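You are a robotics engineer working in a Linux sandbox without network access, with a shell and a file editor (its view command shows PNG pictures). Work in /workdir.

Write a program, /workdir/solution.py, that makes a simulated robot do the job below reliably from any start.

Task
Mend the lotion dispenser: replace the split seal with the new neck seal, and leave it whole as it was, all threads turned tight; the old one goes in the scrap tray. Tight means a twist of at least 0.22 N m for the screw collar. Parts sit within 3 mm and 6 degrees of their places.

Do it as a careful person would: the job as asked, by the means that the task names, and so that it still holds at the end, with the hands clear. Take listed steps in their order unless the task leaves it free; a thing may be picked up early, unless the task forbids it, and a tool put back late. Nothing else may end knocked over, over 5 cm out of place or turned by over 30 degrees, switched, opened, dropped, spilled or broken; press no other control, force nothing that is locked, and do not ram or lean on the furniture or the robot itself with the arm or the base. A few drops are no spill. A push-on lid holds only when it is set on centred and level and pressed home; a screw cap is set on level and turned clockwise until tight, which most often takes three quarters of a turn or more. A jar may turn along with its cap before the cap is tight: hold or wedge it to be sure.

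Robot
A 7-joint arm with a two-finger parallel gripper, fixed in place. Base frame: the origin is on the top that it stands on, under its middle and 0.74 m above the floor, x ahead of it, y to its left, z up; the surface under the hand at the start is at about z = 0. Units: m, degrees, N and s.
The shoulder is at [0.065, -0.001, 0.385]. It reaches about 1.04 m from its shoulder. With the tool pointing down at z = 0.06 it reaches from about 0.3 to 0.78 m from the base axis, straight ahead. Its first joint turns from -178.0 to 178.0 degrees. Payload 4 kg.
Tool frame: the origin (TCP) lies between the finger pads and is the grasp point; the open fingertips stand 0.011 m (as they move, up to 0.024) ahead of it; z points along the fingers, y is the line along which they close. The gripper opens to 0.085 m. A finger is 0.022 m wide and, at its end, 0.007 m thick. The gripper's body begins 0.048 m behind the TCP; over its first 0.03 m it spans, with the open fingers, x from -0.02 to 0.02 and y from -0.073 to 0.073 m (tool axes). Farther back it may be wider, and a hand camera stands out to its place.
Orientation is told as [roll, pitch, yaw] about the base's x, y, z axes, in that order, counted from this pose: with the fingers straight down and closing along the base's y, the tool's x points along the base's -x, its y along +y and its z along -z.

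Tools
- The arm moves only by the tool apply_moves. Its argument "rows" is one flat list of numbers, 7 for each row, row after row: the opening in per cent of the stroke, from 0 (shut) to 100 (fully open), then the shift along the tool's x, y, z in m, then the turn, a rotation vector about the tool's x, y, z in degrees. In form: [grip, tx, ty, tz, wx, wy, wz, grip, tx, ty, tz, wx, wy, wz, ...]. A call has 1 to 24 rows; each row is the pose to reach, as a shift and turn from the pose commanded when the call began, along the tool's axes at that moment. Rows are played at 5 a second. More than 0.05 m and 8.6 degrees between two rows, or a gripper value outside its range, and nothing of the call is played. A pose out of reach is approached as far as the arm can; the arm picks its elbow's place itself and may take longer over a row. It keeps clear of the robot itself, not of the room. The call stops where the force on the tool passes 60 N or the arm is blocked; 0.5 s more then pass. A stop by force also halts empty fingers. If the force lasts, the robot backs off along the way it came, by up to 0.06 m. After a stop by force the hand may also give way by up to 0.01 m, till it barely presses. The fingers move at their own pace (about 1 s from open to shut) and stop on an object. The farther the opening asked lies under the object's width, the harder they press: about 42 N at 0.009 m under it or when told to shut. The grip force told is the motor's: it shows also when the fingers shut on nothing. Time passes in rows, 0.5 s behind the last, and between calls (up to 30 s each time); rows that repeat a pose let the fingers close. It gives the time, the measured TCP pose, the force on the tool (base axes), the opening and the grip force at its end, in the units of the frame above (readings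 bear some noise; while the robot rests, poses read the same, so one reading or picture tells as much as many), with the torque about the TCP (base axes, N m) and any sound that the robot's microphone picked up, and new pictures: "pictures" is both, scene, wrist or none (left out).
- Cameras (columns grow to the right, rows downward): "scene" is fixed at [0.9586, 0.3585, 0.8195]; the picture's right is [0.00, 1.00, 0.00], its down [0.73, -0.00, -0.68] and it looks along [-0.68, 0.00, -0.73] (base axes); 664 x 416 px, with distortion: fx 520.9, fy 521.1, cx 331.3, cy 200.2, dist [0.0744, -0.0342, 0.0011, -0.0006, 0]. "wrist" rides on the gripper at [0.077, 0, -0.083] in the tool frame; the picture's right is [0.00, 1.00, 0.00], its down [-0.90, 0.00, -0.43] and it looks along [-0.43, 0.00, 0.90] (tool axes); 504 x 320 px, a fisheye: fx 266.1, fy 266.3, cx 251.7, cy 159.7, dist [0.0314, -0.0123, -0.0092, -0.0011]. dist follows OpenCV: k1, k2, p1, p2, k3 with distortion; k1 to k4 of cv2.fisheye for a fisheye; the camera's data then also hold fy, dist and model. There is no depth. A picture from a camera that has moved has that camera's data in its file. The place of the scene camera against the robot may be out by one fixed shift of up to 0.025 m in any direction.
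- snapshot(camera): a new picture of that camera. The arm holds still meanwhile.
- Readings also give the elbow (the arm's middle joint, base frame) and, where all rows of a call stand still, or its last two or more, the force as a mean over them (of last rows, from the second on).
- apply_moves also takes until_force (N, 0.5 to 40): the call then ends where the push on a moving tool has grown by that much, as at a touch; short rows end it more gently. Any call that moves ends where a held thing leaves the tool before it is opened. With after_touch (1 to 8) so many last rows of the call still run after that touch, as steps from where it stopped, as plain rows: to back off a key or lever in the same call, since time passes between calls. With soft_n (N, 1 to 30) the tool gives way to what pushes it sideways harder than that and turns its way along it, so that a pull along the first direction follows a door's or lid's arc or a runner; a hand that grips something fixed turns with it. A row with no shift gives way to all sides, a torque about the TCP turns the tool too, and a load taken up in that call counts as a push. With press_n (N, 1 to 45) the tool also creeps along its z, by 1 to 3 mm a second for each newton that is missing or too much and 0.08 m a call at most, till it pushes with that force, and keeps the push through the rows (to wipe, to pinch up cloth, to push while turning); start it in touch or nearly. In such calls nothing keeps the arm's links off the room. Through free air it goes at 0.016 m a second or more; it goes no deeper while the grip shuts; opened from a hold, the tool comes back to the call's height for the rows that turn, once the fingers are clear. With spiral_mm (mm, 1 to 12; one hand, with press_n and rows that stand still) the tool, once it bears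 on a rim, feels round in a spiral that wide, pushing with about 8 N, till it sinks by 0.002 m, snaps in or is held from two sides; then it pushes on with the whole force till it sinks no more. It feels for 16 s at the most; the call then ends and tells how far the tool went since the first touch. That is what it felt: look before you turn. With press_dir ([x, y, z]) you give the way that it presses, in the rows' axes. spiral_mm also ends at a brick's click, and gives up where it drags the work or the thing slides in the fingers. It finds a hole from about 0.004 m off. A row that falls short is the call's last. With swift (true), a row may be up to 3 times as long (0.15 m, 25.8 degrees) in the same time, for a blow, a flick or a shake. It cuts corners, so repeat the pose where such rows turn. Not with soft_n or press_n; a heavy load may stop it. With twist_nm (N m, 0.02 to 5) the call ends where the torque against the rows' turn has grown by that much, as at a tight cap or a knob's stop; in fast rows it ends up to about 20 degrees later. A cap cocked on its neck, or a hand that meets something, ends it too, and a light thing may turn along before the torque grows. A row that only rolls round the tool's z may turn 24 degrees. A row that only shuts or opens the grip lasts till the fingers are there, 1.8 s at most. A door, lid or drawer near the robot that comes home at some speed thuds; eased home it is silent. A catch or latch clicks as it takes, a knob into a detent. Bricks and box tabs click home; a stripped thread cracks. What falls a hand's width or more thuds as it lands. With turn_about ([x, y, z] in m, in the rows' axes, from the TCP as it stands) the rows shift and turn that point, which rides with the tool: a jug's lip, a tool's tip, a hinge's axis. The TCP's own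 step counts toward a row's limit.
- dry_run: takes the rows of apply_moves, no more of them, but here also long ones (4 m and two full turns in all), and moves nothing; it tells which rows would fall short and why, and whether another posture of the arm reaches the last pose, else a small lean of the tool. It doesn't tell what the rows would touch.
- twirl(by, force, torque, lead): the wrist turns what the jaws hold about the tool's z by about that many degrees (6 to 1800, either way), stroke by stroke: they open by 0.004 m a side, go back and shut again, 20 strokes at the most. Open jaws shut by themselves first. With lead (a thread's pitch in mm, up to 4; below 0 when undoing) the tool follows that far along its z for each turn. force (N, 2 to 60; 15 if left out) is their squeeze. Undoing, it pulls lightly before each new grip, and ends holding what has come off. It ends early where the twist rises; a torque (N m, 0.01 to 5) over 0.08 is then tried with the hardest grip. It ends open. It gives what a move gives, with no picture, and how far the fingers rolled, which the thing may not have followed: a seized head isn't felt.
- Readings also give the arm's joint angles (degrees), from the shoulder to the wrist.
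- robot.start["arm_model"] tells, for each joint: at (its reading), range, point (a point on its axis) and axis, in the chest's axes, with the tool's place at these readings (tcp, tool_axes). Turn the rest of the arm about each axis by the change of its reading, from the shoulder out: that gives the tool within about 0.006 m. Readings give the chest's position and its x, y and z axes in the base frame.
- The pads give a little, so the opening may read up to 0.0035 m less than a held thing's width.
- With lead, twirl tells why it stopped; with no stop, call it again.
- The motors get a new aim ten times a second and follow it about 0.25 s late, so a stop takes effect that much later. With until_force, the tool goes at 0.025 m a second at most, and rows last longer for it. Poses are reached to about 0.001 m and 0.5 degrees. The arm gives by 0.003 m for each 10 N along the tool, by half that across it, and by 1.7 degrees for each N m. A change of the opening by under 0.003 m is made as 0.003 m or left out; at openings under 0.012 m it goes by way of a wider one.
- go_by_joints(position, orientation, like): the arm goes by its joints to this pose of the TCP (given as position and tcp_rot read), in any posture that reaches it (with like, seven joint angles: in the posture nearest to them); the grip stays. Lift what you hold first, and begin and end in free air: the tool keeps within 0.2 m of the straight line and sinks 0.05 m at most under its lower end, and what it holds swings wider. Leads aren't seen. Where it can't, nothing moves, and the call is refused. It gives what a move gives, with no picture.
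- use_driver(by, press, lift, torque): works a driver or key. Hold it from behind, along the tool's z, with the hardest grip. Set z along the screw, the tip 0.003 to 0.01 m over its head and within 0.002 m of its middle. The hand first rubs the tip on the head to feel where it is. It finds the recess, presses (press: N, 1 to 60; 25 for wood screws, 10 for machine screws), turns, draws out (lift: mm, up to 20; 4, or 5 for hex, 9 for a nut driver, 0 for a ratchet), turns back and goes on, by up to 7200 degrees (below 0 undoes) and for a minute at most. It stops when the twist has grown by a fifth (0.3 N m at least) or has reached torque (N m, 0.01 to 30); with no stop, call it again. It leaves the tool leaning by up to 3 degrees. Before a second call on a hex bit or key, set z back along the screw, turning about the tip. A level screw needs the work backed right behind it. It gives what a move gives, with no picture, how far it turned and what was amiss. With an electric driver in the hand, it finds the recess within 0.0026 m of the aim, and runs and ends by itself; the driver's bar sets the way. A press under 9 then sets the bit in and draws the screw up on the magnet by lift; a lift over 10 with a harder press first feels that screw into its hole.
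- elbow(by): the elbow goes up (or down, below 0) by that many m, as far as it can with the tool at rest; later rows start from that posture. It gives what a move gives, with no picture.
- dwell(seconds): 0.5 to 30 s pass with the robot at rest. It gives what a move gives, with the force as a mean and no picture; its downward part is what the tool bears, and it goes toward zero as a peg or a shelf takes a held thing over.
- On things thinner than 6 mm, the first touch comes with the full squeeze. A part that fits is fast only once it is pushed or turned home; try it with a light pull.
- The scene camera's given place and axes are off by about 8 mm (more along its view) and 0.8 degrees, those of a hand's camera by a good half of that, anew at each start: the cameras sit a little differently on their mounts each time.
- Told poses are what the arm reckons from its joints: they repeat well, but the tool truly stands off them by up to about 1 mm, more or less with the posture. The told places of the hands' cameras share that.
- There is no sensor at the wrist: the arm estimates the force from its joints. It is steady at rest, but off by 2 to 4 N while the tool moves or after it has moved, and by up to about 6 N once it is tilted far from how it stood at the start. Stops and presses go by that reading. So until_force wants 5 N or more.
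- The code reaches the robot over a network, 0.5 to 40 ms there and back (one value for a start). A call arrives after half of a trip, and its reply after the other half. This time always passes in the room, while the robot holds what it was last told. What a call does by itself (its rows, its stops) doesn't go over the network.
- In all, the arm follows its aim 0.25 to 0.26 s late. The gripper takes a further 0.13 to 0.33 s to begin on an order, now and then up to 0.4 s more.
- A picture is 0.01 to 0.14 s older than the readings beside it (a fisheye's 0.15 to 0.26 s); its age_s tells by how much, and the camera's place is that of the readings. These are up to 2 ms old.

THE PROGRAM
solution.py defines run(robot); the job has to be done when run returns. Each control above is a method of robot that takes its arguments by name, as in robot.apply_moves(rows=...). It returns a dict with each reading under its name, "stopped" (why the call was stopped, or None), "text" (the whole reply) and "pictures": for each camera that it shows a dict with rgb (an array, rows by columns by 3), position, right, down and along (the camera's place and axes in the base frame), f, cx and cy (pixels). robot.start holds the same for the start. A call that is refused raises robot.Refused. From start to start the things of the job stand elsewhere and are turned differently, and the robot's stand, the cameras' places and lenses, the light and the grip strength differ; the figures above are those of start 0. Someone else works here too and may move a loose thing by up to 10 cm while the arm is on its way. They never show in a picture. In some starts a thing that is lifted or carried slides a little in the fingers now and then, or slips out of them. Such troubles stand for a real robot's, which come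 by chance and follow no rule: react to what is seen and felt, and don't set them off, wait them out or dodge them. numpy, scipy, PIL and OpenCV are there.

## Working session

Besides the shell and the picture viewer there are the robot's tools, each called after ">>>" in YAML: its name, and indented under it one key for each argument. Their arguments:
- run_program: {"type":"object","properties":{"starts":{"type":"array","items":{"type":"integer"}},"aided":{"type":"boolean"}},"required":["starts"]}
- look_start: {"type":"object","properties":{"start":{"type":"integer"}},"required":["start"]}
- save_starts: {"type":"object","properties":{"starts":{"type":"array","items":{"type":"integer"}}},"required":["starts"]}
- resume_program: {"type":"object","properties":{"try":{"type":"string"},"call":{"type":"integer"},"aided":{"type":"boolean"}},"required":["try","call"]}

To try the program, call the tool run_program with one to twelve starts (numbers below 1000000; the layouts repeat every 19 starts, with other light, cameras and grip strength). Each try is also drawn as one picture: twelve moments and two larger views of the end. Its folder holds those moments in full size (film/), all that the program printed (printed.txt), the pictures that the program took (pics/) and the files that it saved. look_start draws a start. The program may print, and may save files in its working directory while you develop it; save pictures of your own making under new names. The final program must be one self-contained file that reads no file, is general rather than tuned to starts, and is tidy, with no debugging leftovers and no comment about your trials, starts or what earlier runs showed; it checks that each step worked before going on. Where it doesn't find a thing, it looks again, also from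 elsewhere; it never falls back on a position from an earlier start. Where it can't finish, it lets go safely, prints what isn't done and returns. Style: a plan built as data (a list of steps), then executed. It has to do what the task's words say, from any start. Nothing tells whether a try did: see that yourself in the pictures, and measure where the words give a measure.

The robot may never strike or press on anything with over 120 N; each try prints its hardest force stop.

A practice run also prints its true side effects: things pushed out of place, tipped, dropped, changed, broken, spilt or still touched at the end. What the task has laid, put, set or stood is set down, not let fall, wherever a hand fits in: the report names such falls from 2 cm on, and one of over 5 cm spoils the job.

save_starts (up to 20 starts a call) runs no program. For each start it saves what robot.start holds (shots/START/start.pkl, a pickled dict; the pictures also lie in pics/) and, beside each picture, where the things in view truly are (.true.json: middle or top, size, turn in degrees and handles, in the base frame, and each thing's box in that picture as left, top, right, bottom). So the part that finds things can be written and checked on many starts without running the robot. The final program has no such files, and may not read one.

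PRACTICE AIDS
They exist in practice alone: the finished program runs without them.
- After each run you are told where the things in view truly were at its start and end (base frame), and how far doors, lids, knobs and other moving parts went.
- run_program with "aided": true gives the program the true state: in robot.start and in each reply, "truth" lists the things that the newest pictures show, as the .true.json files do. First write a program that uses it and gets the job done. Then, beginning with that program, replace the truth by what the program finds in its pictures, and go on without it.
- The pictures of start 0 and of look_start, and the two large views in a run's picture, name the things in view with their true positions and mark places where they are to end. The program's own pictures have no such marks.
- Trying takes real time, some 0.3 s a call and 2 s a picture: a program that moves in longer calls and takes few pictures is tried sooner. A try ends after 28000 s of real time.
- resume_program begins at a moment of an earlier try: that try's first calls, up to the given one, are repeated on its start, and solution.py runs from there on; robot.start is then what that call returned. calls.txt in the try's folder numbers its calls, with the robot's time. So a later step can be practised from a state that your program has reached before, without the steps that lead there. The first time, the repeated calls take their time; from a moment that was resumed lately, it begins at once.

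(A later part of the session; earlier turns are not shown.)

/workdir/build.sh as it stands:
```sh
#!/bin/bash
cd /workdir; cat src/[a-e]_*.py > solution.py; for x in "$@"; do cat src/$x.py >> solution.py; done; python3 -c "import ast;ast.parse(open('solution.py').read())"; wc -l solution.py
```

View /workdir/runs/036_start328/film.png

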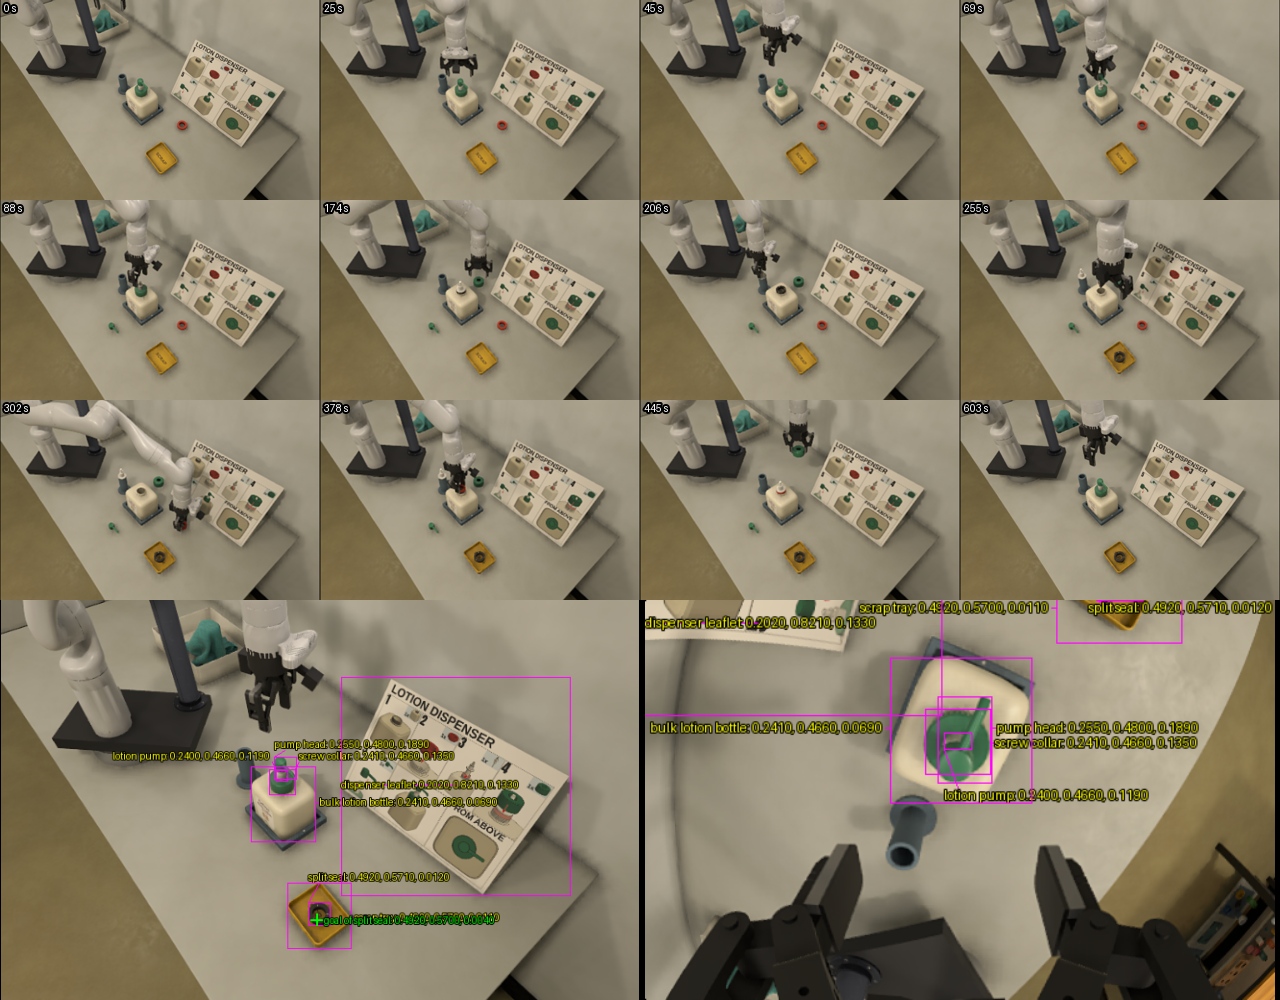

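```bash
cd /workdir && cp -r src src_v6 && cat src/y_inject.py && cat src/z_dev.py && cat lg.sh && ls runs/036_start328 && grep -l CRASH runs/036_*/dev.txt; sed -n 280,365p src/d_job.py
```

```text
INJECT = dict(p=0.45, only=None)
_play, _take = Arm.play, Job.take
def take(self, name, where):
    if 'rng' not in STATE:
        STATE['rng'] = np.random.default_rng(int(self.robot.start['pictures']['scene']['rgb'].astype(np.int64).sum())); STATE['seen'] = set()
    STATE['left'] = None
    _take(self, name, where)
    rng, key = STATE['rng'], (STATE.get('step'), STATE.get('cycle'))
    if key not in STATE['seen']:
        STATE['seen'].add(key)
        if rng.random() < INJECT['p'] and (INJECT['only'] is None or name in INJECT['only']):
            goal = self.goal(name, where)[0].pose.p
            STATE['left'] = rng.uniform(0.0, 1) * (np.linalg.norm((goal - self.arm.hand.p)[:2]) + (0 if name == 'pump' else 0.12))
Job.take = take
def play(self, poses, **options):
    job = STATE['job']
    if job.held and STATE.get('left') is not None and not options:
        for i, (a, b) in enumerate(zip([self.aim] + poses, poses)):
            STATE['left'] -= np.linalg.norm(a.p - b.p)
            if STATE['left'] < 0:
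                STATE['left'] = None
                poses = (poses + poses[-1:] * 2)[:i + 1]
                rows = self.rows(poses); shut = self.opening
                for k in range(max(i - 2, 0), len(poses)): rows[7 * k] = 100 * (job.handle.width + 0.005) / STROKE
                self.note(self.call('apply_moves', rows=rows), poses[-1]); self.wait(0.5); _play(self, [self.aim] * 2); self.wait(2); self.look('scene')
                t, b = TRUTH.get(job.held, {}), job.room.poses['bottle']
                dprint('INJECT', job.held, '#%d' % STATE['n'], 'from', r1(b.local(self.hand.p), 2), 'to', r1(b.local(np.array(t.get('centre', (0, 0, 0)))), 3), 'tilt', t.get('tilt'))
                raise Trouble('injected drop')
    _play(self, poses, **options)
Arm.play = play


# ======== dev wrapper ========
import pickle, time, traceback, builtins
_f = open('dev.txt', 'w'); LOG = []; TRUTH = {}; STATE = {}
NAME = {'pump head': 'head', 'screw collar': 'collar', 'lotion pump': 'pump', 'split seal': 'old seal', 'neck seal': 'new seal'}
def dprint(*a):
    _f.write(' '.join(map(str, a)) + '\n'); _f.flush()
def print(*a):
    dprint('>>', *a); builtins.print(*a)
def r1(x, k=1): return np.round(np.array(x, float), k).tolist()
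def centre_of(name, pose):
    s = SKINS[name]; return pose.apply((s.min(0) + s.max(0)) / 2 if name != 'head' else np.array([0.0195, 0, 0.011]))
def versus(name, pose):
    t = TRUTH.get(name)
    if not t: return ''
    return f"err {r1((centre_of(name, pose) - t['centre']) * 1000)} tilt {pose.tilt:.1f}/{t['tilt']}" + (f" yaw {wrap(pose.yaw - t['yaw']):.1f}" if name == 'head' else '')
_call = Arm.call
def call(self, control, **k):
    r = _call(self, control, **k); STATE['n'] = STATE.get('n', 0) + 1
    for t in r.get('truth', []): TRUTH[NAME.get(t['name'], t['name'])] = t
    if control == 'snapshot':
        job = STATE['job']
        LOG.append(dict(tag=f"{STATE.get('step','')} {sys._getframe(2).f_code.co_name if sys._getframe(2).f_code.co_name != 'look' else sys._getframe(3).f_code.co_name}", cam=k['camera'], pic=r['pictures'][k['camera']], p=self.hand.p, R=self.hand.R, truth=r.get('truth'), width=self.width, held=job.held,
                        hold=(job.hold.p, job.hold.R) if job.held else None, mount=(self.cameras['wrist'].mount.p, self.cameras['wrist'].mount.R), grey=self.cameras[k['camera']].grey,
                        poses={n: (p.p, p.R) for n, p in job.room.poses.items()}, call=STATE['n']))
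    elif 'position' in r:
        if self.bench is not None and hasattr(self, 'hand'):
            _h2 = Pose(r['position'], Rotation.from_euler('xyz', r['tcp_rot'], degrees=True).as_matrix() @ turn(UP * 180) @ DOWN)
            STATE['headroom'] = min(STATE.get('headroom', (9, 0)), (round(headroom(self.bench, np.array(r['elbow']), _h2), 3), STATE['n']))
        extra = {x: r[x] for x in r if x in ('heard', 'fingers rolled') or 'reach' in x or 'first touch' in x}
        if r['stopped'] or extra: dprint('    #%d' % STATE['n'], r['t'], control, (r['stopped'] or '')[:60], extra, r['position'], r['contact_force'], r['width'])
    return r
Arm.call = call
import sys
def traced(cls, name, show):
    f = getattr(cls, name)
    def g(self, *a, **k):
        out = f(self, *a, **k); dprint('   ', name, show(self, a, out)); return out
    setattr(cls, name, g); return g
traced(Job, 'measure', lambda s, a, o: f'[{len(LOG)-1}] {a[0]} {o[1]:.2f} {r1(o[0].p*1000)} {versus(a[0], o[0])}')
traced(Job, 'check_hold', lambda s, a, o: f'[{len(LOG)-1}] {s.held} in hand {r1(s.hold.inverse().p*1000)} {r1(turn_of(DOWN @ s.hold.R))} sc {STATE.get("sc",0):.2f} w {s.arm.width} f {s.arm.reply["grip_force"]} {versus(s.held, s.arm.hand * s.hold.inverse())}')
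traced(Job, 'refit', lambda s, a, o: f'{a[0]} {o[1]:.2f} {r1(o[0].p*1000)} tilt {o[0].tilt:.1f} yaw {o[0].yaw:.1f}' + (f" true {TRUTH['bulk lotion bottle']['centre'][:2]} {TRUTH['bulk lotion bottle']['yaw']}" if a[0] in ('bottle', 'neck') and 'bulk lotion bottle' in TRUTH else ''))
for _n in ('lower', 'feel_in', 'snap_on'): traced(Job, _n, lambda s, a, o: f'{o*1000:.1f}')
traced(Job, 'calibrate', lambda s, a, o: f"{o} {r1(s.arm.cameras['wrist'].mount.p*1000)} {r1(turn_of(s.arm.cameras['wrist'].mount.R),2)} spout {s.spout_turn:.1f}")
def _h(h): return f"lean {angle_between(h.axis,-UP):.0f}{'U' if h.R[2,0]>0 else 'D'} roll {posture(h).joints[6] if posture(h) else 999:.0f} strain {strain(h, STATE['job'].room.bench):.0f} at {r1(h.p*1000,0)}"
traced(Job, 'choose_grip', lambda s, a, o: f'{a[0]} w{o.handle.width*1000:.0f} {_h(o.hand)}')
traced(Job, 'choose_stop', lambda s, a, o: f'{o[0].where} tilt {o[0].pose.tilt:.0f} {_h(o[1])}')
traced(Job, 'inspect', lambda s, a, o: f'[{len(LOG)-1}] #{STATE["n"]} {a[0]} {o} ' + (f'{r1(s.room.poses[a[0]].p*1000)} tilt {s.room.poses[a[0]].tilt:.0f} {versus(a[0], s.room.poses[a[0]])}' if o else f'{r1(a[1].p*1000)}'))
traced(Job, 'change_posture', lambda s, a, o: f'#{STATE["n"]} {a}')
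traced(Job, 'recover', lambda s, a, o: f'#{STATE["n"]} held {s.held} {r1(s.arm.hand.p*1000,0)}')
_best_fit = best_fit
def best_fit(*a, **k):
    out = _best_fit(*a, **k); STATE['sc'] = max(out[1], STATE.get('sc', 0)); return out
_ch = Job.check_hold
def check_hold(self):
    STATE['sc'] = 0; _ch(self)
Job.check_hold = check_hold
_init = Job.__init__
def init(self, robot):
    _init(self, robot); STATE['job'] = self
Job.__init__ = init
def labelled(label, step, args):
    def g(job, *a):
        STATE['step'] = ' '.join(a)[:12] or label[:8]; dprint(f'== {label} #{STATE.get("n",0)} t={job.arm.reply["t"]}')
        try: step(job, *a)
        except Trouble: raise
        except Exception: dprint('CRASH', traceback.format_exc()); raise
    return label, g, args
PLAN = [labelled(*e) for e in PLAN]
_run = run
def run(robot):
    t0 = time.process_time()
    try: _run(robot)
    except Exception: dprint(traceback.format_exc()); builtins.print(traceback.format_exc()[-600:])
    finally:
        dprint('cpu', round(time.process_time() - t0), 'calls', STATE.get('n'), 'headroom', STATE.get('headroom'))
        pickle.dump(LOG, open('log.pkl', 'wb'))
#!/bin/bash
# lg.sh run "from-pattern" "to-pattern"
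sed -n "/$2/,/$3/p" runs/$1/dev.txt | grep -v '^    refit' | sed 's/stopped in row/row/; s/the force on the tool changed by as much[ a-z]*/touch/; s/apply_moves//; s/the tool went since the first touch/went/' | cut -c1-${4:-190}
calls.txt
dev.txt
film
film.png
log.pkl
pics
printed.txt
solution.py
        slack = 3, 0.6, 3, 0.8, 10, 10 * (name == 'head')

        def fitted(hold, x=0, z=0, tilt=0):
            body = Body(shape, arm.hand * hold.inverse(), slack, arm.hand.R, handle.frame.apply(handle.middle * UP))
            body.offset = np.array([x, 0, z, 0, tilt, 0], float)
            return best_fit([body], [view])[1], body.pose.inverse() * arm.hand

        score, hold = fitted(self.hold)
        fits = [(score + 0.03, hold)]
        near = [(0, 0, tilt) for tilt in (-6, 6, -12, 12)] + [(0, 4, 0)]
        for slides in (near, product((-5, 0, 5), (0, 5, 10), range(-42, 43, 7))):
            fits += [fitted(self.first_hold, *slide) for slide in slides]
            if name == 'head':
                fits += [fitted(Pose(R=turn(UP * twist)) * max(fits, key=first)[1]) for twist in TWISTS]
            score, hold = max(fits, key=first)
            if score > SURE:
                break
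        if score > LIKELY - 0.1:
            self.hold = hold

    # ------------------------------------------------------------ planning

    def goal(self, name, where):
        """The stops at which a part is where it is to go."""
        poses = self.room.poses
        if where == 'table':
            spot = self.room.free_spot(name, poses['bottle'].p, 0.095)
            return [Stop(where, upright(spot), 30)]
        if where == 'stand':
            return [Stop(where, upright(poses['stand'].p, STAND_TOP), 55)]
        if where == 'tray':
            return [Stop(where, resting(name, up, upright(poses['tray'].p, TRAY_FLOOR).p), 35) for up in (UP, -UP)]
        stack = [poses[host].p for host in ('neck', 'old seal', 'new seal', 'pump') if host != name and host in poses]
        axis = [p for p in stack if np.linalg.norm((p - stack[0])[:2]) < 0.008][-1]
        height = THREAD_START if name == 'collar' else SEATS[name]
        return [Stop(where, upright(axis, height, poses['bottle'].yaw + self.spout_turn), 25)]

    def stages(self, name, where):
        """Groups of stops for a part, the most wanted first: its goal, then places where it can be gripped anew."""
        if where:
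            yield self.goal(name, where)
        if name == 'pump':
            yield from (self.goal(name, holder) for holder in ('stand', 'bottle') if holder != where)
        spot = self.room.free_spot(name, self.room.poses['bottle'].p, 0.13)
        about = X if name == 'head' else Y
        for tilts in TILTS[name]:
            yield [Stop('table', resting(name, turn(about * angle) @ UP, spot), MOST_LEAN, 0.013, 2 * (tilt - tilts[0]))
                   for tilt in tilts for angle in ((tilt, -tilt) if tilt % 180 else (tilt,))]

    def best_grip(self, name, pose, stops, near=None, thorough=False):
        best, around, around_stops = Grip(np.inf), self.room.around(name, pose), self.room.around(name, stops[0].pose)
        for handle, stop in product([PARTS[name], *SPARES[name]], stops):
            best = plan_grip(name, holds_on(name, handle), pose, around, stop, around_stops, near, thorough, best)
        return best

    def choose_grip(self, name, where, near=None):
        """The grip that takes a part so that it can go to the most wanted stop."""
        pose = self.room.poses[name]
        if name == 'collar' and self.on_thread(pose):
            hand = overhead(pose.p, pose.p[2] + PARTS[name].tcp, bearing(pose.p))
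            return Grip(0, hand, Pose(PARTS[name].tcp * UP, DOWN), PARTS[name])
        for thorough, askew in [(False, 0)] + [(True, angle) for angle in ASKEW]:
            for stops in self.stages(name, where):
                grip = self.best_grip(name, pose.turned(turn(UP * askew), middle(name, pose)), stops, near, thorough)
                if grip.hand:
                    return grip
        raise Stuck(f'the hand cannot get at the {name}')

    def choose_stop(self, where):
        """The most wanted stop to which the held part can go as it is held, and the hand pose there."""
        name = self.held

        def next_stage(stop):
            """A part that is laid on its side should lie so that it can be stood up from there."""
            if stop.where != 'table' or not 70 < stop.pose.tilt < 120:
                return lambda hand: 0
            stops = next(self.stages(name, None))
            return lambda hand: min(self.best_grip(name, self.left_at(stop, hand), stops).cost, 999)

        for stops in self.stages(name, where):
            plans = [(*self.hand_at(stop, next_stage(stop)), stop) for stop in stops]
            cost, hand, stop = min(plans, key=first)
            if hand:
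                return stop, hand
        raise Stuck(f'the {name} cannot be set down as it is held')
```

```bash
cd /workdir && ./build.sh z_dev y_inject
```

```text
1960 solution.py
```

>>> run_program:
  starts: [214,218,221,224,225,226,227,229,230,231,232,233]
  aided: true

```text
start 214: the program ran to its end; ended at 915 s after 519 calls; force stops 0; side effects: none; picture: runs/037_start214/film.png
truly, at the start (base frame, m): neck seal middle [0.329, 0.662, 0.008], turned 50.0 degrees; lotion pump middle [0.24, 0.467, 0.12], turned 45.0 degrees; screw collar middle [0.24, 0.467, 0.135], turned 45.0 degrees; pump head middle [0.254, 0.481, 0.189], turned 45.0 degrees; scrap top [0.494, 0.578, 0.004], turned 42.0 degrees; bulk lotion bottle middle [0.24, 0.467, 0.069], turned 45.0 degrees
truly, at the end (base frame, m): lotion pump middle [0.241, 0.466, 0.119], turned 43.0 degrees; screw collar middle [0.241, 0.467, 0.135], turned 157.0 degrees; pump head middle [0.255, 0.479, 0.189], turned 43.0 degrees; split seal middle [0.495, 0.579, 0.012], turned 29.0 degrees; scrap top [0.494, 0.578, 0.004], turned 42.0 degrees; bulk lotion bottle middle [0.241, 0.467, 0.069], turned 44.0 degrees; scrap tray middle [0.494, 0.578, 0.011], turned 42.0 degrees; dispenser leaflet middle [0.202, 0.821, 0.133], turned 49.0 degrees
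  head: injected drop
  new seal: injected drop
The dispenser is mended.

start 218: the program ran to its end; ended at 1212 s after 637 calls; force stops 0; side effects: none; picture: runs/037_start218/film.png
truly, at the start (base frame, m): neck seal middle [0.285, 0.628, 0.008], turned -98.0 degrees; lotion pump middle [0.17, 0.537, 0.12], turned 45.0 degrees; screw collar middle [0.17, 0.537, 0.135], turned 45.0 degrees; pump head middle [0.184, 0.551, 0.189], turned 45.0 degrees; scrap top [0.428, 0.663, 0.004], turned 71.0 degrees
truly, at the end (base frame, m): neck seal middle [0.17, 0.537, 0.135], turned -90.0 degrees; lotion pump middle [-0.235, 0.389, 0.017], turned 74.0 degrees; screw collar middle [-0.021, 0.56, 0.014], turned -141.0 degrees; pump head middle [0.302, 0.419, 0.011], turned 60.0 degrees; split seal middle [0.427, 0.665, 0.012], turned 27.0 degrees; scrap top [0.427, 0.664, 0.004], turned 71.0 degrees
  collar: injected drop
  new seal: the fingers have not got the new seal as they should
  pump: injected drop
  pump: it has slipped out of the fingers
  pump: the pump cannot be made out
  pump: the pump cannot be made out
Stopped: the pump cannot be made out. Not done: put the pump back; set the collar on; turn the collar tight; look at the stem; press the head on.

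start 221: the program ran to its end; ended at 1075 s after 555 calls; force stops 0; side effects: none; picture: runs/037_start221/film.png
truly, at the start (base frame, m): neck seal middle [0.457, 0.565, 0.008], turned -15.0 degrees; lotion pump middle [0.24, 0.537, 0.12], turned 45.0 degrees; screw collar middle [0.24, 0.537, 0.135], turned 45.0 degrees; pump head middle [0.254, 0.551, 0.189], turned 45.0 degrees; scrap top [0.367, 0.662, 0.004], turned 37.0 degrees
truly, at the end (base frame, m): lotion pump middle [0.24, 0.537, 0.119], turned 126.0 degrees; screw collar middle [0.241, 0.538, 0.135], turned 173.0 degrees; pump head middle [0.255, 0.551, 0.189], turned 43.0 degrees; split seal middle [0.367, 0.662, 0.012], turned 128.0 degrees; scrap top [0.367, 0.661, 0.004], turned 37.0 degrees; bulk lotion bottle middle [0.241, 0.538, 0.069], turned 43.0 degrees; scrap tray middle [0.367, 0.661, 0.011], turned 37.0 degrees; dispenser leaflet middle [0.225, 0.819, 0.133], turned 53.0 degrees
  old seal: injected drop
  old seal: the old seal has slid too far in the fingers
  pump: injected drop
  head: injected drop
The dispenser is mended.

start 224: the program ran to its end; ended at 493 s after 297 calls; force stops 0; side effects: lp bottle tipped; lp bottle was pushed out of place; picture: runs/037_start224/film.png
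truly, at the start (base frame, m): neck seal middle [0.625, -0.01, 0.008], turned -2.0 degrees; lotion pump middle [0.45, 0.01, 0.12], turned 0.0 degrees; screw collar middle [0.45, 0.01, 0.135], turned 0.0 degrees; pump head middle [0.47, 0.01, 0.189], turned 0.0 degrees; scrap top [0.652, -0.134, 0.004], turned 18.0 degrees; dispenser leaflet middle [0.732, 0.268, 0.133], turned -10.0 degrees; bulk lotion bottle middle [0.45, 0.01, 0.069], turned 0.0 degrees
truly, at the end (base frame, m): neck seal middle [0.625, -0.01, 0.008], turned -2.0 degrees; lotion pump middle [0.448, 0.105, 0.086], turned 2.0 degrees; screw collar middle [0.447, 0.12, 0.092], turned 2.0 degrees; pump head middle [0.47, -0.155, 0.011], turned -6.0 degrees; scrap top [0.652, -0.134, 0.004], turned 18.0 degrees; dispenser leaflet middle [0.732, 0.268, 0.133], turned -10.0 degrees; bulk lotion bottle middle [0.45, 0.056, 0.074], turned 2.0 degrees
  head: injected drop
  head: it has slipped out of the fingers
Stopped: the collar is not to be seen. Not done: unscrew the collar; lift the pump into its stand; put the split seal in the scrap tray; look at the open neck; fit the new seal; put the pump back; set the collar on; turn the collar tight; look at the stem; press the head on.

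start 225: the program ran to its end; ended at 1700 s after 824 calls; force stops 0; side effects: none; picture: runs/037_start225/film.png
truly, at the start (base frame, m): neck seal middle [0.548, 0.047, 0.008], turned -24.0 degrees; lotion pump middle [0.4, 0.11, 0.12], turned 0.0 degrees; screw collar middle [0.4, 0.11, 0.135], turned 0.0 degrees; pump head middle [0.42, 0.11, 0.189], turned 0.0 degrees; scrap top [0.591, -0.074, 0.004], turned 63.0 degrees; dispenser leaflet middle [0.599, 0.34, 0.133], turned 7.0 degrees; bulk lotion bottle middle [0.4, 0.11, 0.069], turned 0.0 degrees
truly, at the end (base frame, m): lotion pump middle [0.4, 0.109, 0.119], turned 18.0 degrees; screw collar middle [0.4, 0.109, 0.135], turned -116.0 degrees; pump head middle [0.419, 0.109, 0.189], turned 1.0 degrees; split seal middle [0.593, -0.073, 0.012], turned -23.0 degrees; scrap top [0.591, -0.074, 0.004], turned 63.0 degrees; bulk lotion bottle middle [0.4, 0.109, 0.069], turned 1.0 degrees; dispenser leaflet middle [0.599, 0.34, 0.133], turned 7.0 degrees; scrap tray middle [0.591, -0.074, 0.011], turned 63.0 degrees
  collar: injected drop
  pump: injected drop
  pump: injected drop
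  collar: the fingers have not got the collar as they should
  collar: the arm would come too near the shelf
  collar: injected drop
  collar: the collar does not come off
  head: injected drop
  head: the arm would come too near the shelf
The dispenser is mended.

start 226: the program ran to its end; ended at 1120 s after 641 calls; force stops 0; side effects: none; picture: runs/037_start226/film.png
truly, at the start (base frame, m): neck seal middle [0.36, 0.509, 0.008], turned -130.0 degrees; lotion pump middle [0.311, 0.396, 0.12], turned 45.0 degrees; screw collar middle [0.311, 0.396, 0.135], turned 45.0 degrees; pump head middle [0.325, 0.41, 0.189], turned 45.0 degrees; scrap top [0.498, 0.552, 0.004], turned -41.0 degrees
truly, at the end (base frame, m): lotion pump middle [0.311, 0.395, 0.119], turned -118.0 degrees; screw collar middle [0.311, 0.396, 0.135], turned 93.0 degrees; pump head middle [0.325, 0.409, 0.189], turned 45.0 degrees; split seal middle [0.498, 0.553, 0.012], turned 63.0 degrees; scrap top [0.498, 0.552, 0.004], turned -41.0 degrees; bulk lotion bottle middle [0.311, 0.396, 0.069], turned 45.0 degrees; scrap tray middle [0.498, 0.552, 0.011], turned -41.0 degrees; dispenser leaflet middle [0.374, 0.752, 0.133], turned 39.0 degrees
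  collar: injected drop
  collar: it has slipped out of the fingers
  old seal: injected drop
  pump: injected drop
  collar: injected drop
The dispenser is mended.

start 227: the program ran to its end; ended at 1179 s after 603 calls; force stops 0; side effects: none; picture: runs/037_start227/film.png
truly, at the start (base frame, m): neck seal middle [0.689, 0.256, 0.008], turned 52.0 degrees; lotion pump middle [0.55, 0.21, 0.12], turned 0.0 degrees; screw collar middle [0.55, 0.21, 0.135], turned 0.0 degrees; pump head middle [0.57, 0.21, 0.189], turned 0.0 degrees; scrap top [0.759, 0.13, 0.004], turned 56.0 degrees; bulk lotion bottle middle [0.55, 0.21, 0.069], turned 0.0 degrees
truly, at the end (base frame, m): lotion pump middle [0.55, 0.21, 0.119], turned 129.0 degrees; screw collar middle [0.55, 0.21, 0.135], turned 130.0 degrees; pump head middle [0.57, 0.209, 0.189], turned -1.0 degrees; split seal middle [0.762, 0.129, 0.012], turned 52.0 degrees; scrap top [0.76, 0.129, 0.004], turned 55.0 degrees; bulk lotion bottle middle [0.55, 0.21, 0.069], turned -1.0 degrees; scrap tray middle [0.76, 0.129, 0.011], turned 55.0 degrees; dispenser leaflet middle [0.863, 0.421, 0.133], turned -5.0 degrees
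  pump: injected drop
  pump: the arm would come too near the shelf
  pump: the pump is not where it was put
  old seal: injected drop
  pump: injected drop
  head: injected drop
The dispenser is mended.

start 229: the program ran to its end; ended at 1297 s after 738 calls; force stops 0; side effects: lp seal old was dropped, not set down; picture: runs/037_start229/film.png
truly, at the start (base frame, m): neck seal middle [0.588, 0.044, 0.008], turned 134.0 degrees; lotion pump middle [0.5, 0.16, 0.12], turned 0.0 degrees; screw collar middle [0.5, 0.16, 0.135], turned 0.0 degrees; pump head middle [0.52, 0.16, 0.189], turned 0.0 degrees; scrap top [0.749, 0.117, 0.004], turned 9.0 degrees; bulk lotion bottle middle [0.5, 0.16, 0.069], turned 0.0 degrees
truly, at the end (base frame, m): lotion pump middle [0.501, 0.159, 0.119], turned -19.0 degrees; screw collar middle [0.501, 0.159, 0.135], turned -44.0 degrees; pump head middle [0.521, 0.159, 0.189], turned 1.0 degrees; split seal middle [0.748, 0.119, 0.012], turned 160.0 degrees; scrap top [0.747, 0.119, 0.004], turned 9.0 degrees; bulk lotion bottle middle [0.501, 0.159, 0.069], turned 0.0 degrees; scrap tray middle [0.747, 0.119, 0.011], turned 9.0 degrees; dispenser leaflet middle [0.729, 0.42, 0.133], turned 13.0 degrees
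  head: injected drop
  pump: injected drop
  old seal: injected drop
  new seal: injected drop
  pump: injected drop
  collar: injected drop
The dispenser is mended.

start 230: the program ran to its end; ended at 992 s after 556 calls; force stops 0; side effects: none; picture: runs/037_start230/film.png
truly, at the start (base frame, m): neck seal middle [0.523, 0.449, 0.008], turned 7.0 degrees; lotion pump middle [0.382, 0.396, 0.12], turned 45.0 degrees; screw collar middle [0.382, 0.396, 0.135], turned 45.0 degrees; pump head middle [0.396, 0.41, 0.189], turned 45.0 degrees; scrap top [0.534, 0.631, 0.004], turned 34.0 degrees
truly, at the end (base frame, m): lotion pump middle [0.383, 0.396, 0.119], turned 78.0 degrees; screw collar middle [0.383, 0.396, 0.135], turned -165.0 degrees; pump head middle [0.397, 0.41, 0.189], turned 45.0 degrees; split seal middle [0.535, 0.631, 0.012], turned 43.0 degrees; scrap top [0.535, 0.63, 0.004], turned 34.0 degrees; bulk lotion bottle middle [0.383, 0.396, 0.069], turned 45.0 degrees; dispenser leaflet middle [0.305, 0.739, 0.133], turned 41.0 degrees; scrap tray middle [0.535, 0.63, 0.011], turned 34.0 degrees
  head: injected drop
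  head: the arm would come too near the shelf
  collar: injected drop
  pump: injected drop
The dispenser is mended.

start 231: the program ran to its end; ended at 260 s after 167 calls; force stops 0; side effects: lp head on the floor; picture: runs/037_start231/film.png
truly, at the start (base frame, m): neck seal middle [0.5, 0.387, 0.008], turned -167.0 degrees; lotion pump middle [0.311, 0.396, 0.12], turned 45.0 degrees; screw collar middle [0.311, 0.396, 0.135], turned 45.0 degrees; pump head middle [0.325, 0.41, 0.189], turned 45.0 degrees; scrap top [0.407, 0.55, 0.004], turned 60.0 degrees; bulk lotion bottle middle [0.311, 0.396, 0.069], turned 45.0 degrees
truly, at the end (base frame, m): neck seal middle [0.5, 0.387, 0.008], turned -167.0 degrees; lotion pump middle [0.311, 0.395, 0.12], turned 45.0 degrees; screw collar middle [0.311, 0.395, 0.135], turned 45.0 degrees; scrap top [0.407, 0.55, 0.004], turned 60.0 degrees; bulk lotion bottle middle [0.311, 0.395, 0.069], turned 45.0 degrees; dispenser leaflet middle [0.351, 0.788, 0.133], turned 38.0 degrees; scrap tray middle [0.407, 0.55, 0.011], turned 60.0 degrees
  head: injected drop
Stopped: the head is not to be seen. Not done: pull the head off; unscrew the collar; lift the pump into its stand; put the split seal in the scrap tray; look at the open neck; fit the new seal; put the pump back; set the collar on; turn the collar tight; look at the stem; press the head on.

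start 232: the program ran to its end; ended at 1034 s after 572 calls; force stops 0; side effects: lp seal old was dropped, not set down; picture: runs/037_start232/film.png
truly, at the start (base frame, m): neck seal middle [0.511, -0.112, 0.008], turned 65.0 degrees; lotion pump middle [0.45, 0.11, 0.12], turned 0.0 degrees; screw collar middle [0.45, 0.11, 0.135], turned 0.0 degrees; pump head middle [0.47, 0.11, 0.189], turned 0.0 degrees; scrap top [0.715, 0.195, 0.004], turned 30.0 degrees; dispenser leaflet middle [0.674, 0.423, 0.133], turned -3.0 degrees; bulk lotion bottle middle [0.45, 0.11, 0.069], turned 0.0 degrees
truly, at the end (base frame, m): lotion pump middle [0.45, 0.11, 0.119], turned 30.0 degrees; screw collar middle [0.45, 0.11, 0.135], turned 54.0 degrees; pump head middle [0.47, 0.11, 0.189], turned -1.0 degrees; split seal middle [0.717, 0.196, 0.012], turned -74.0 degrees; scrap top [0.715, 0.196, 0.004], turned 30.0 degrees; bulk lotion bottle middle [0.45, 0.11, 0.069], turned -1.0 degrees; scrap tray middle [0.715, 0.196, 0.011], turned 30.0 degrees
  old seal: injected drop
  pump: injected drop
  collar: injected drop
The dispenser is mended.

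start 233: the program ran to its end; ended at 270 s after 163 calls; force stops 0; side effects: lp head on the floor; picture: runs/037_start233/film.png
truly, at the start (base frame, m): neck seal middle [0.329, 0.662, 0.008], turned 50.0 degrees; lotion pump middle [0.24, 0.467, 0.12], turned 45.0 degrees; screw collar middle [0.24, 0.467, 0.135], turned 45.0 degrees; pump head middle [0.254, 0.481, 0.189], turned 45.0 degrees; scrap top [0.494, 0.578, 0.004], turned 42.0 degrees; bulk lotion bottle middle [0.24, 0.467, 0.069], turned 45.0 degrees
truly, at the end (base frame, m): neck seal middle [0.329, 0.662, 0.008], turned 50.0 degrees; lotion pump middle [0.24, 0.467, 0.12], turned 45.0 degrees; screw collar middle [0.24, 0.467, 0.135], turned 45.0 degrees; scrap top [0.494, 0.578, 0.004], turned 42.0 degrees; dispenser leaflet middle [0.202, 0.821, 0.133], turned 49.0 degrees; bulk lotion bottle middle [0.24, 0.467, 0.069], turned 45.0 degrees
  head: injected drop
Stopped: the head is not to be seen. Not done: pull the head off; unscrew the collar; lift the pump into its stand; put the split seal in the scrap tray; look at the open neck; fit the new seal; put the pump back; set the collar on; turn the collar tight; look at the stem; press the head on.
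```

```bash
cd /workdir; grep -h INJECT runs/037_*/dev.txt; grep -l CRASH runs/037_*/dev.txt; ./lg.sh 037_start224 "== pull" "Stopped" 170 | head -60
```

```text
INJECT head #49 from [-0.0, -0.11, 0.14] to [0.073, -0.308, 0.009] tilt 101
INJECT new seal #298 from [0.02, 0.01, 0.18] to [0.025, 0.007, 0.136] tilt 52
INJECT collar #76 from [-0.05, 0.07, 0.19] to [-0.044, 0.384, 0.014] tilt 180
INJECT pump #359 from [-0.13, -0.0, 0.26] to [-0.11, -0.002, 0.017] tilt 79
INJECT old seal #113 from [0.12, -0.0, 0.19] to [0.09, 0.046, 0.021] tilt 140
INJECT pump #283 from [-0.05, -0.0, 0.28] to [-0.106, -0.046, 0.022] tilt 92
INJECT head #488 from [0.0, -0.16, 0.08] to [0.019, -0.153, 0.011] tilt 0
INJECT head #40 from [0.0, -0.09, 0.18] to [-0.164, -0.318, 0.011] tilt 180
INJECT collar #71 from [0.21, 0.03, 0.08] to [0.198, -0.026, 0.014] tilt 0
INJECT pump #139 from [-0.13, 0.0, 0.26] to [-0.129, 0.065, 0.017] tilt 79
INJECT pump #324 from [-0.1, 0.0, 0.27] to [-0.094, -0.034, 0.022] tilt 92
INJECT collar #469 from [-0.0, -0.0, 0.24] to [-0.0, 0.0, 0.141] tilt 0
INJECT head #601 from [-0.0, -0.05, 0.24] to [0.018, -0.256, 0.011] tilt 180
INJECT collar #70 from [-0.02, 0.1, 0.15] to [-0.059, 0.173, 0.014] tilt 180
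INJECT old seal #306 from [0.03, -0.0, 0.19] to [0.041, -0.005, 0.132] tilt 27
INJECT pump #408 from [-0.08, 0.0, 0.28] to [-0.128, -0.027, 0.017] tilt 79
INJECT collar #481 from [-0.01, 0.06, 0.21] to [-0.023, 0.199, 0.028] tilt 90
INJECT pump #89 from [-0.06, 0.0, 0.27] to [-0.103, 0.001, 0.117] tilt 95
INJECT old seal #224 from [0.12, -0.05, 0.19] to [0.158, -0.037, 0.008] tilt 0
INJECT pump #328 from [-0.07, 0.0, 0.27] to [-0.142, -0.054, 0.017] tilt 80
INJECT head #537 from [-0.0, -0.11, 0.15] to [0.025, -0.141, 0.011] tilt 0
INJECT head #40 from [-0.01, -0.07, 0.19] to [0.013, -0.358, 0.011] tilt 180
INJECT pump #271 from [-0.16, 0.0, 0.25] to [-0.104, -0.009, 0.017] tilt 79
INJECT old seal #346 from [0.25, -0.05, 0.18] to [0.313, -0.15, 0.008] tilt 0
INJECT new seal #424 from [0.06, -0.08, 0.16] to [0.08, -0.1, 0.008] tilt 0
INJECT pump #506 from [0.0, -0.0, 0.29] to [0.001, -0.0, 0.12] tilt 0
INJECT collar #572 from [-0.01, 0.04, 0.24] to [-0.039, 0.099, 0.027] tilt 90
INJECT head #40 from [-0.0, -0.1, 0.16] to [-0.003, -0.203, 0.011] tilt 180
INJECT collar #212 from [-0.11, -0.13, 0.09] to [-0.113, -0.144, 0.014] tilt 0
INJECT pump #369 from [-0.05, -0.0, 0.28] to [-0.095, -0.039, 0.022] tilt 92
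INJECT head #40 from [-0.0, -0.04, 0.21] to [0.032, -0.332, -0.729] tilt 0
INJECT old seal #119 from [0.27, 0.09, 0.16] to [0.259, 0.083, 0.012] tilt 0
INJECT pump #226 from [-0.05, 0.0, 0.28] to [-0.146, 0.046, 0.017] tilt 79
INJECT collar #349 from [0.14, -0.04, 0.11] to [0.151, -0.119, 0.014] tilt 180
INJECT head #49 from [-0.01, -0.11, 0.14] to [0.252, -0.233, -0.731] tilt 101
== pull the head off #20 t=33.7
    choose_grip head w26 lean 0D roll -2 strain 0 at [450.0, 9.0, 204.0]
    measure [6] head 0.75 [449.6, 8.9, 178.0] err [-0.9, -1.4, 0.0] tilt 0.0/0 yaw -0.8
    choose_grip head w26 lean 0D roll -2 strain 0 at [450.0, 9.0, 204.0]
    #30 51.2   {'heard': 'pop'} [0.4502, 0.0088, 0.2207] [-0.7, 0.6, -0.2] 0.0259
    check_hold [7] head in hand [-0.1, 0.2, 25.9] [-0.1, 1.4, -0.4] sc 0.82 w 0.0259 f 37.6 err [0.0, -0.7, 0.4] tilt 1.3/0 yaw -1.0
    choose_stop table tilt 0 lean 1U roll -1 strain 0 at [451.0, -149.0, 26.0]
    #35 56.5   {'heard': 'thud'} [0.4498, -0.0834, 0.1792] [-0.9, 0.1, 0.3] 0.0308
INJECT head #40 from [0.0, -0.09, 0.18] to [-0.164, -0.318, 0.011] tilt 180
>>   head: injected drop
    recover #43 held None [449.0, -83.0, 225.0]
    inspect [14] #65 head True [294.0, -292.4, 21.7] tilt 180 err [-0.3, -0.5, -0.3] tilt 180.0/180 yaw -0.3
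    choose_grip head w26 lean 30D roll 19 strain 1 at [302.0, -292.0, 29.0]
    measure [15] head 0.97 [292.7, -292.8, 21.7] err [-1.8, -0.8, -0.3] tilt 180.0/180 yaw -0.6
    choose_grip head w26 lean 30D roll 19 strain 1 at [300.0, -292.0, 29.0]
    check_hold [16] head in hand [-3.1, 0.2, 9.5] [57.7, 140.9, -15.4] sc 0.79 w 0.0259 f 38.0 err [-2.0, -0.6, 0.6] tilt 179.4/180 yaw -1.1
    choose_stop table tilt 115 lean 47U roll -94 strain 6 at [471.0, -175.0, 41.0]
    #80 137.9  row 1: the held thing left the tool; the commande {} [0.4614, -0.1817, 0.0794] [-1.2, -0.3, -0.8] 0.0
>>   head: it has slipped out of the fingers
    recover #84 held None [461.0, -182.0, 79.0]
    change_posture #86 (35,)
    inspect [22] #107 head True [298.9, -180.4, 15.0] tilt 101 err [-1.5, -0.9, 0.3] tilt 100.6/101 yaw -1.4
    choose_grip head w26 lean 31D roll -27 strain 11 at [303.0, -171.0, 34.0]
    measure [23] head 0.95 [299.1, -181.9, 15.0] err [-1.3, -2.4, 0.3] tilt 100.6/101 yaw -1.3
    choose_grip head w26 lean 31D roll -27 strain 11 at [303.0, -172.0, 34.0]
    check_hold [24] head in hand [1.6, 0.1, 19.8] [45.9, 59.2, -65.7] sc 0.86 w 0.0251 f 37.9 err [-0.6, -1.0, 0.3] tilt 100.5/100 yaw -0.6
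    choose_stop table tilt 20 lean 51U roll -150 strain 10 at [478.0, -188.0, 27.0]
    check_hold [25] head in hand [2.4, -0.1, 19.9] [45.8, 58.9, -65.9] sc 0.94 w 0.0251 f 37.2 err [0.0, -0.2, 0.7] tilt 19.3/20 yaw -0.1
    lower -0.5
    inspect [31] #153 head True [462.0, -192.0, 0.0] tilt 0 err [-0.5, -0.7, 0.0] tilt 0.0/0 yaw -1.1
    choose_grip head w26 lean 0D roll 158 strain 11 at [462.0, -192.0, 26.0]
    measure [32] head 0.96 [461.6, -191.3, 0.0] err [-0.9, 0.0, 0.0] tilt 0.0/0 yaw -1.0
    choose_grip head w26 lean 0D roll 158 strain 11 at [462.0, -191.0, 27.0]
    check_hold [33] head in hand [-0.8, -0.7, 25.5] [-0.7, 4.7, 14.5] sc 0.97 w 0.0257 f 38.1 err [-0.6, -0.4, 0.2] tilt 4.5/4 yaw -0.6
    choose_stop table tilt 0 lean 5U roll -0 strain 0 at [449.0, -153.0, 27.0]
    check_hold [34] head in hand [-1.1, 0.4, 25.3] [-0.8, 4.8, 14.4] sc 0.97 w 0.0257 f 37.6 err [-1.3, -1.3, 0.3] tilt 0.0/1 yaw -0.5
    lower -0.9
    measure [35] head 0.96 [449.9, -153.8, 0.0] err [-0.7, -1.0, 0.0] tilt 0.0/0 yaw -0.4
== unscrew the collar #176 t=306.5
    choose_grip collar w56 lean 0D roll 0 strain 0 at [450.0, 9.0, 150.0]
    measure [36] collar 0.00 [449.8, 8.9, 121.0] err [2.8, -111.1, 43.0] tilt 0.0/75
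    change_posture #280 (35,)
>> Stopped: the collar is not to be seen. Not done: unscrew the collar; lift the pump into its stand; put the split seal in the scrap tray; look at the open neck; fit the
```

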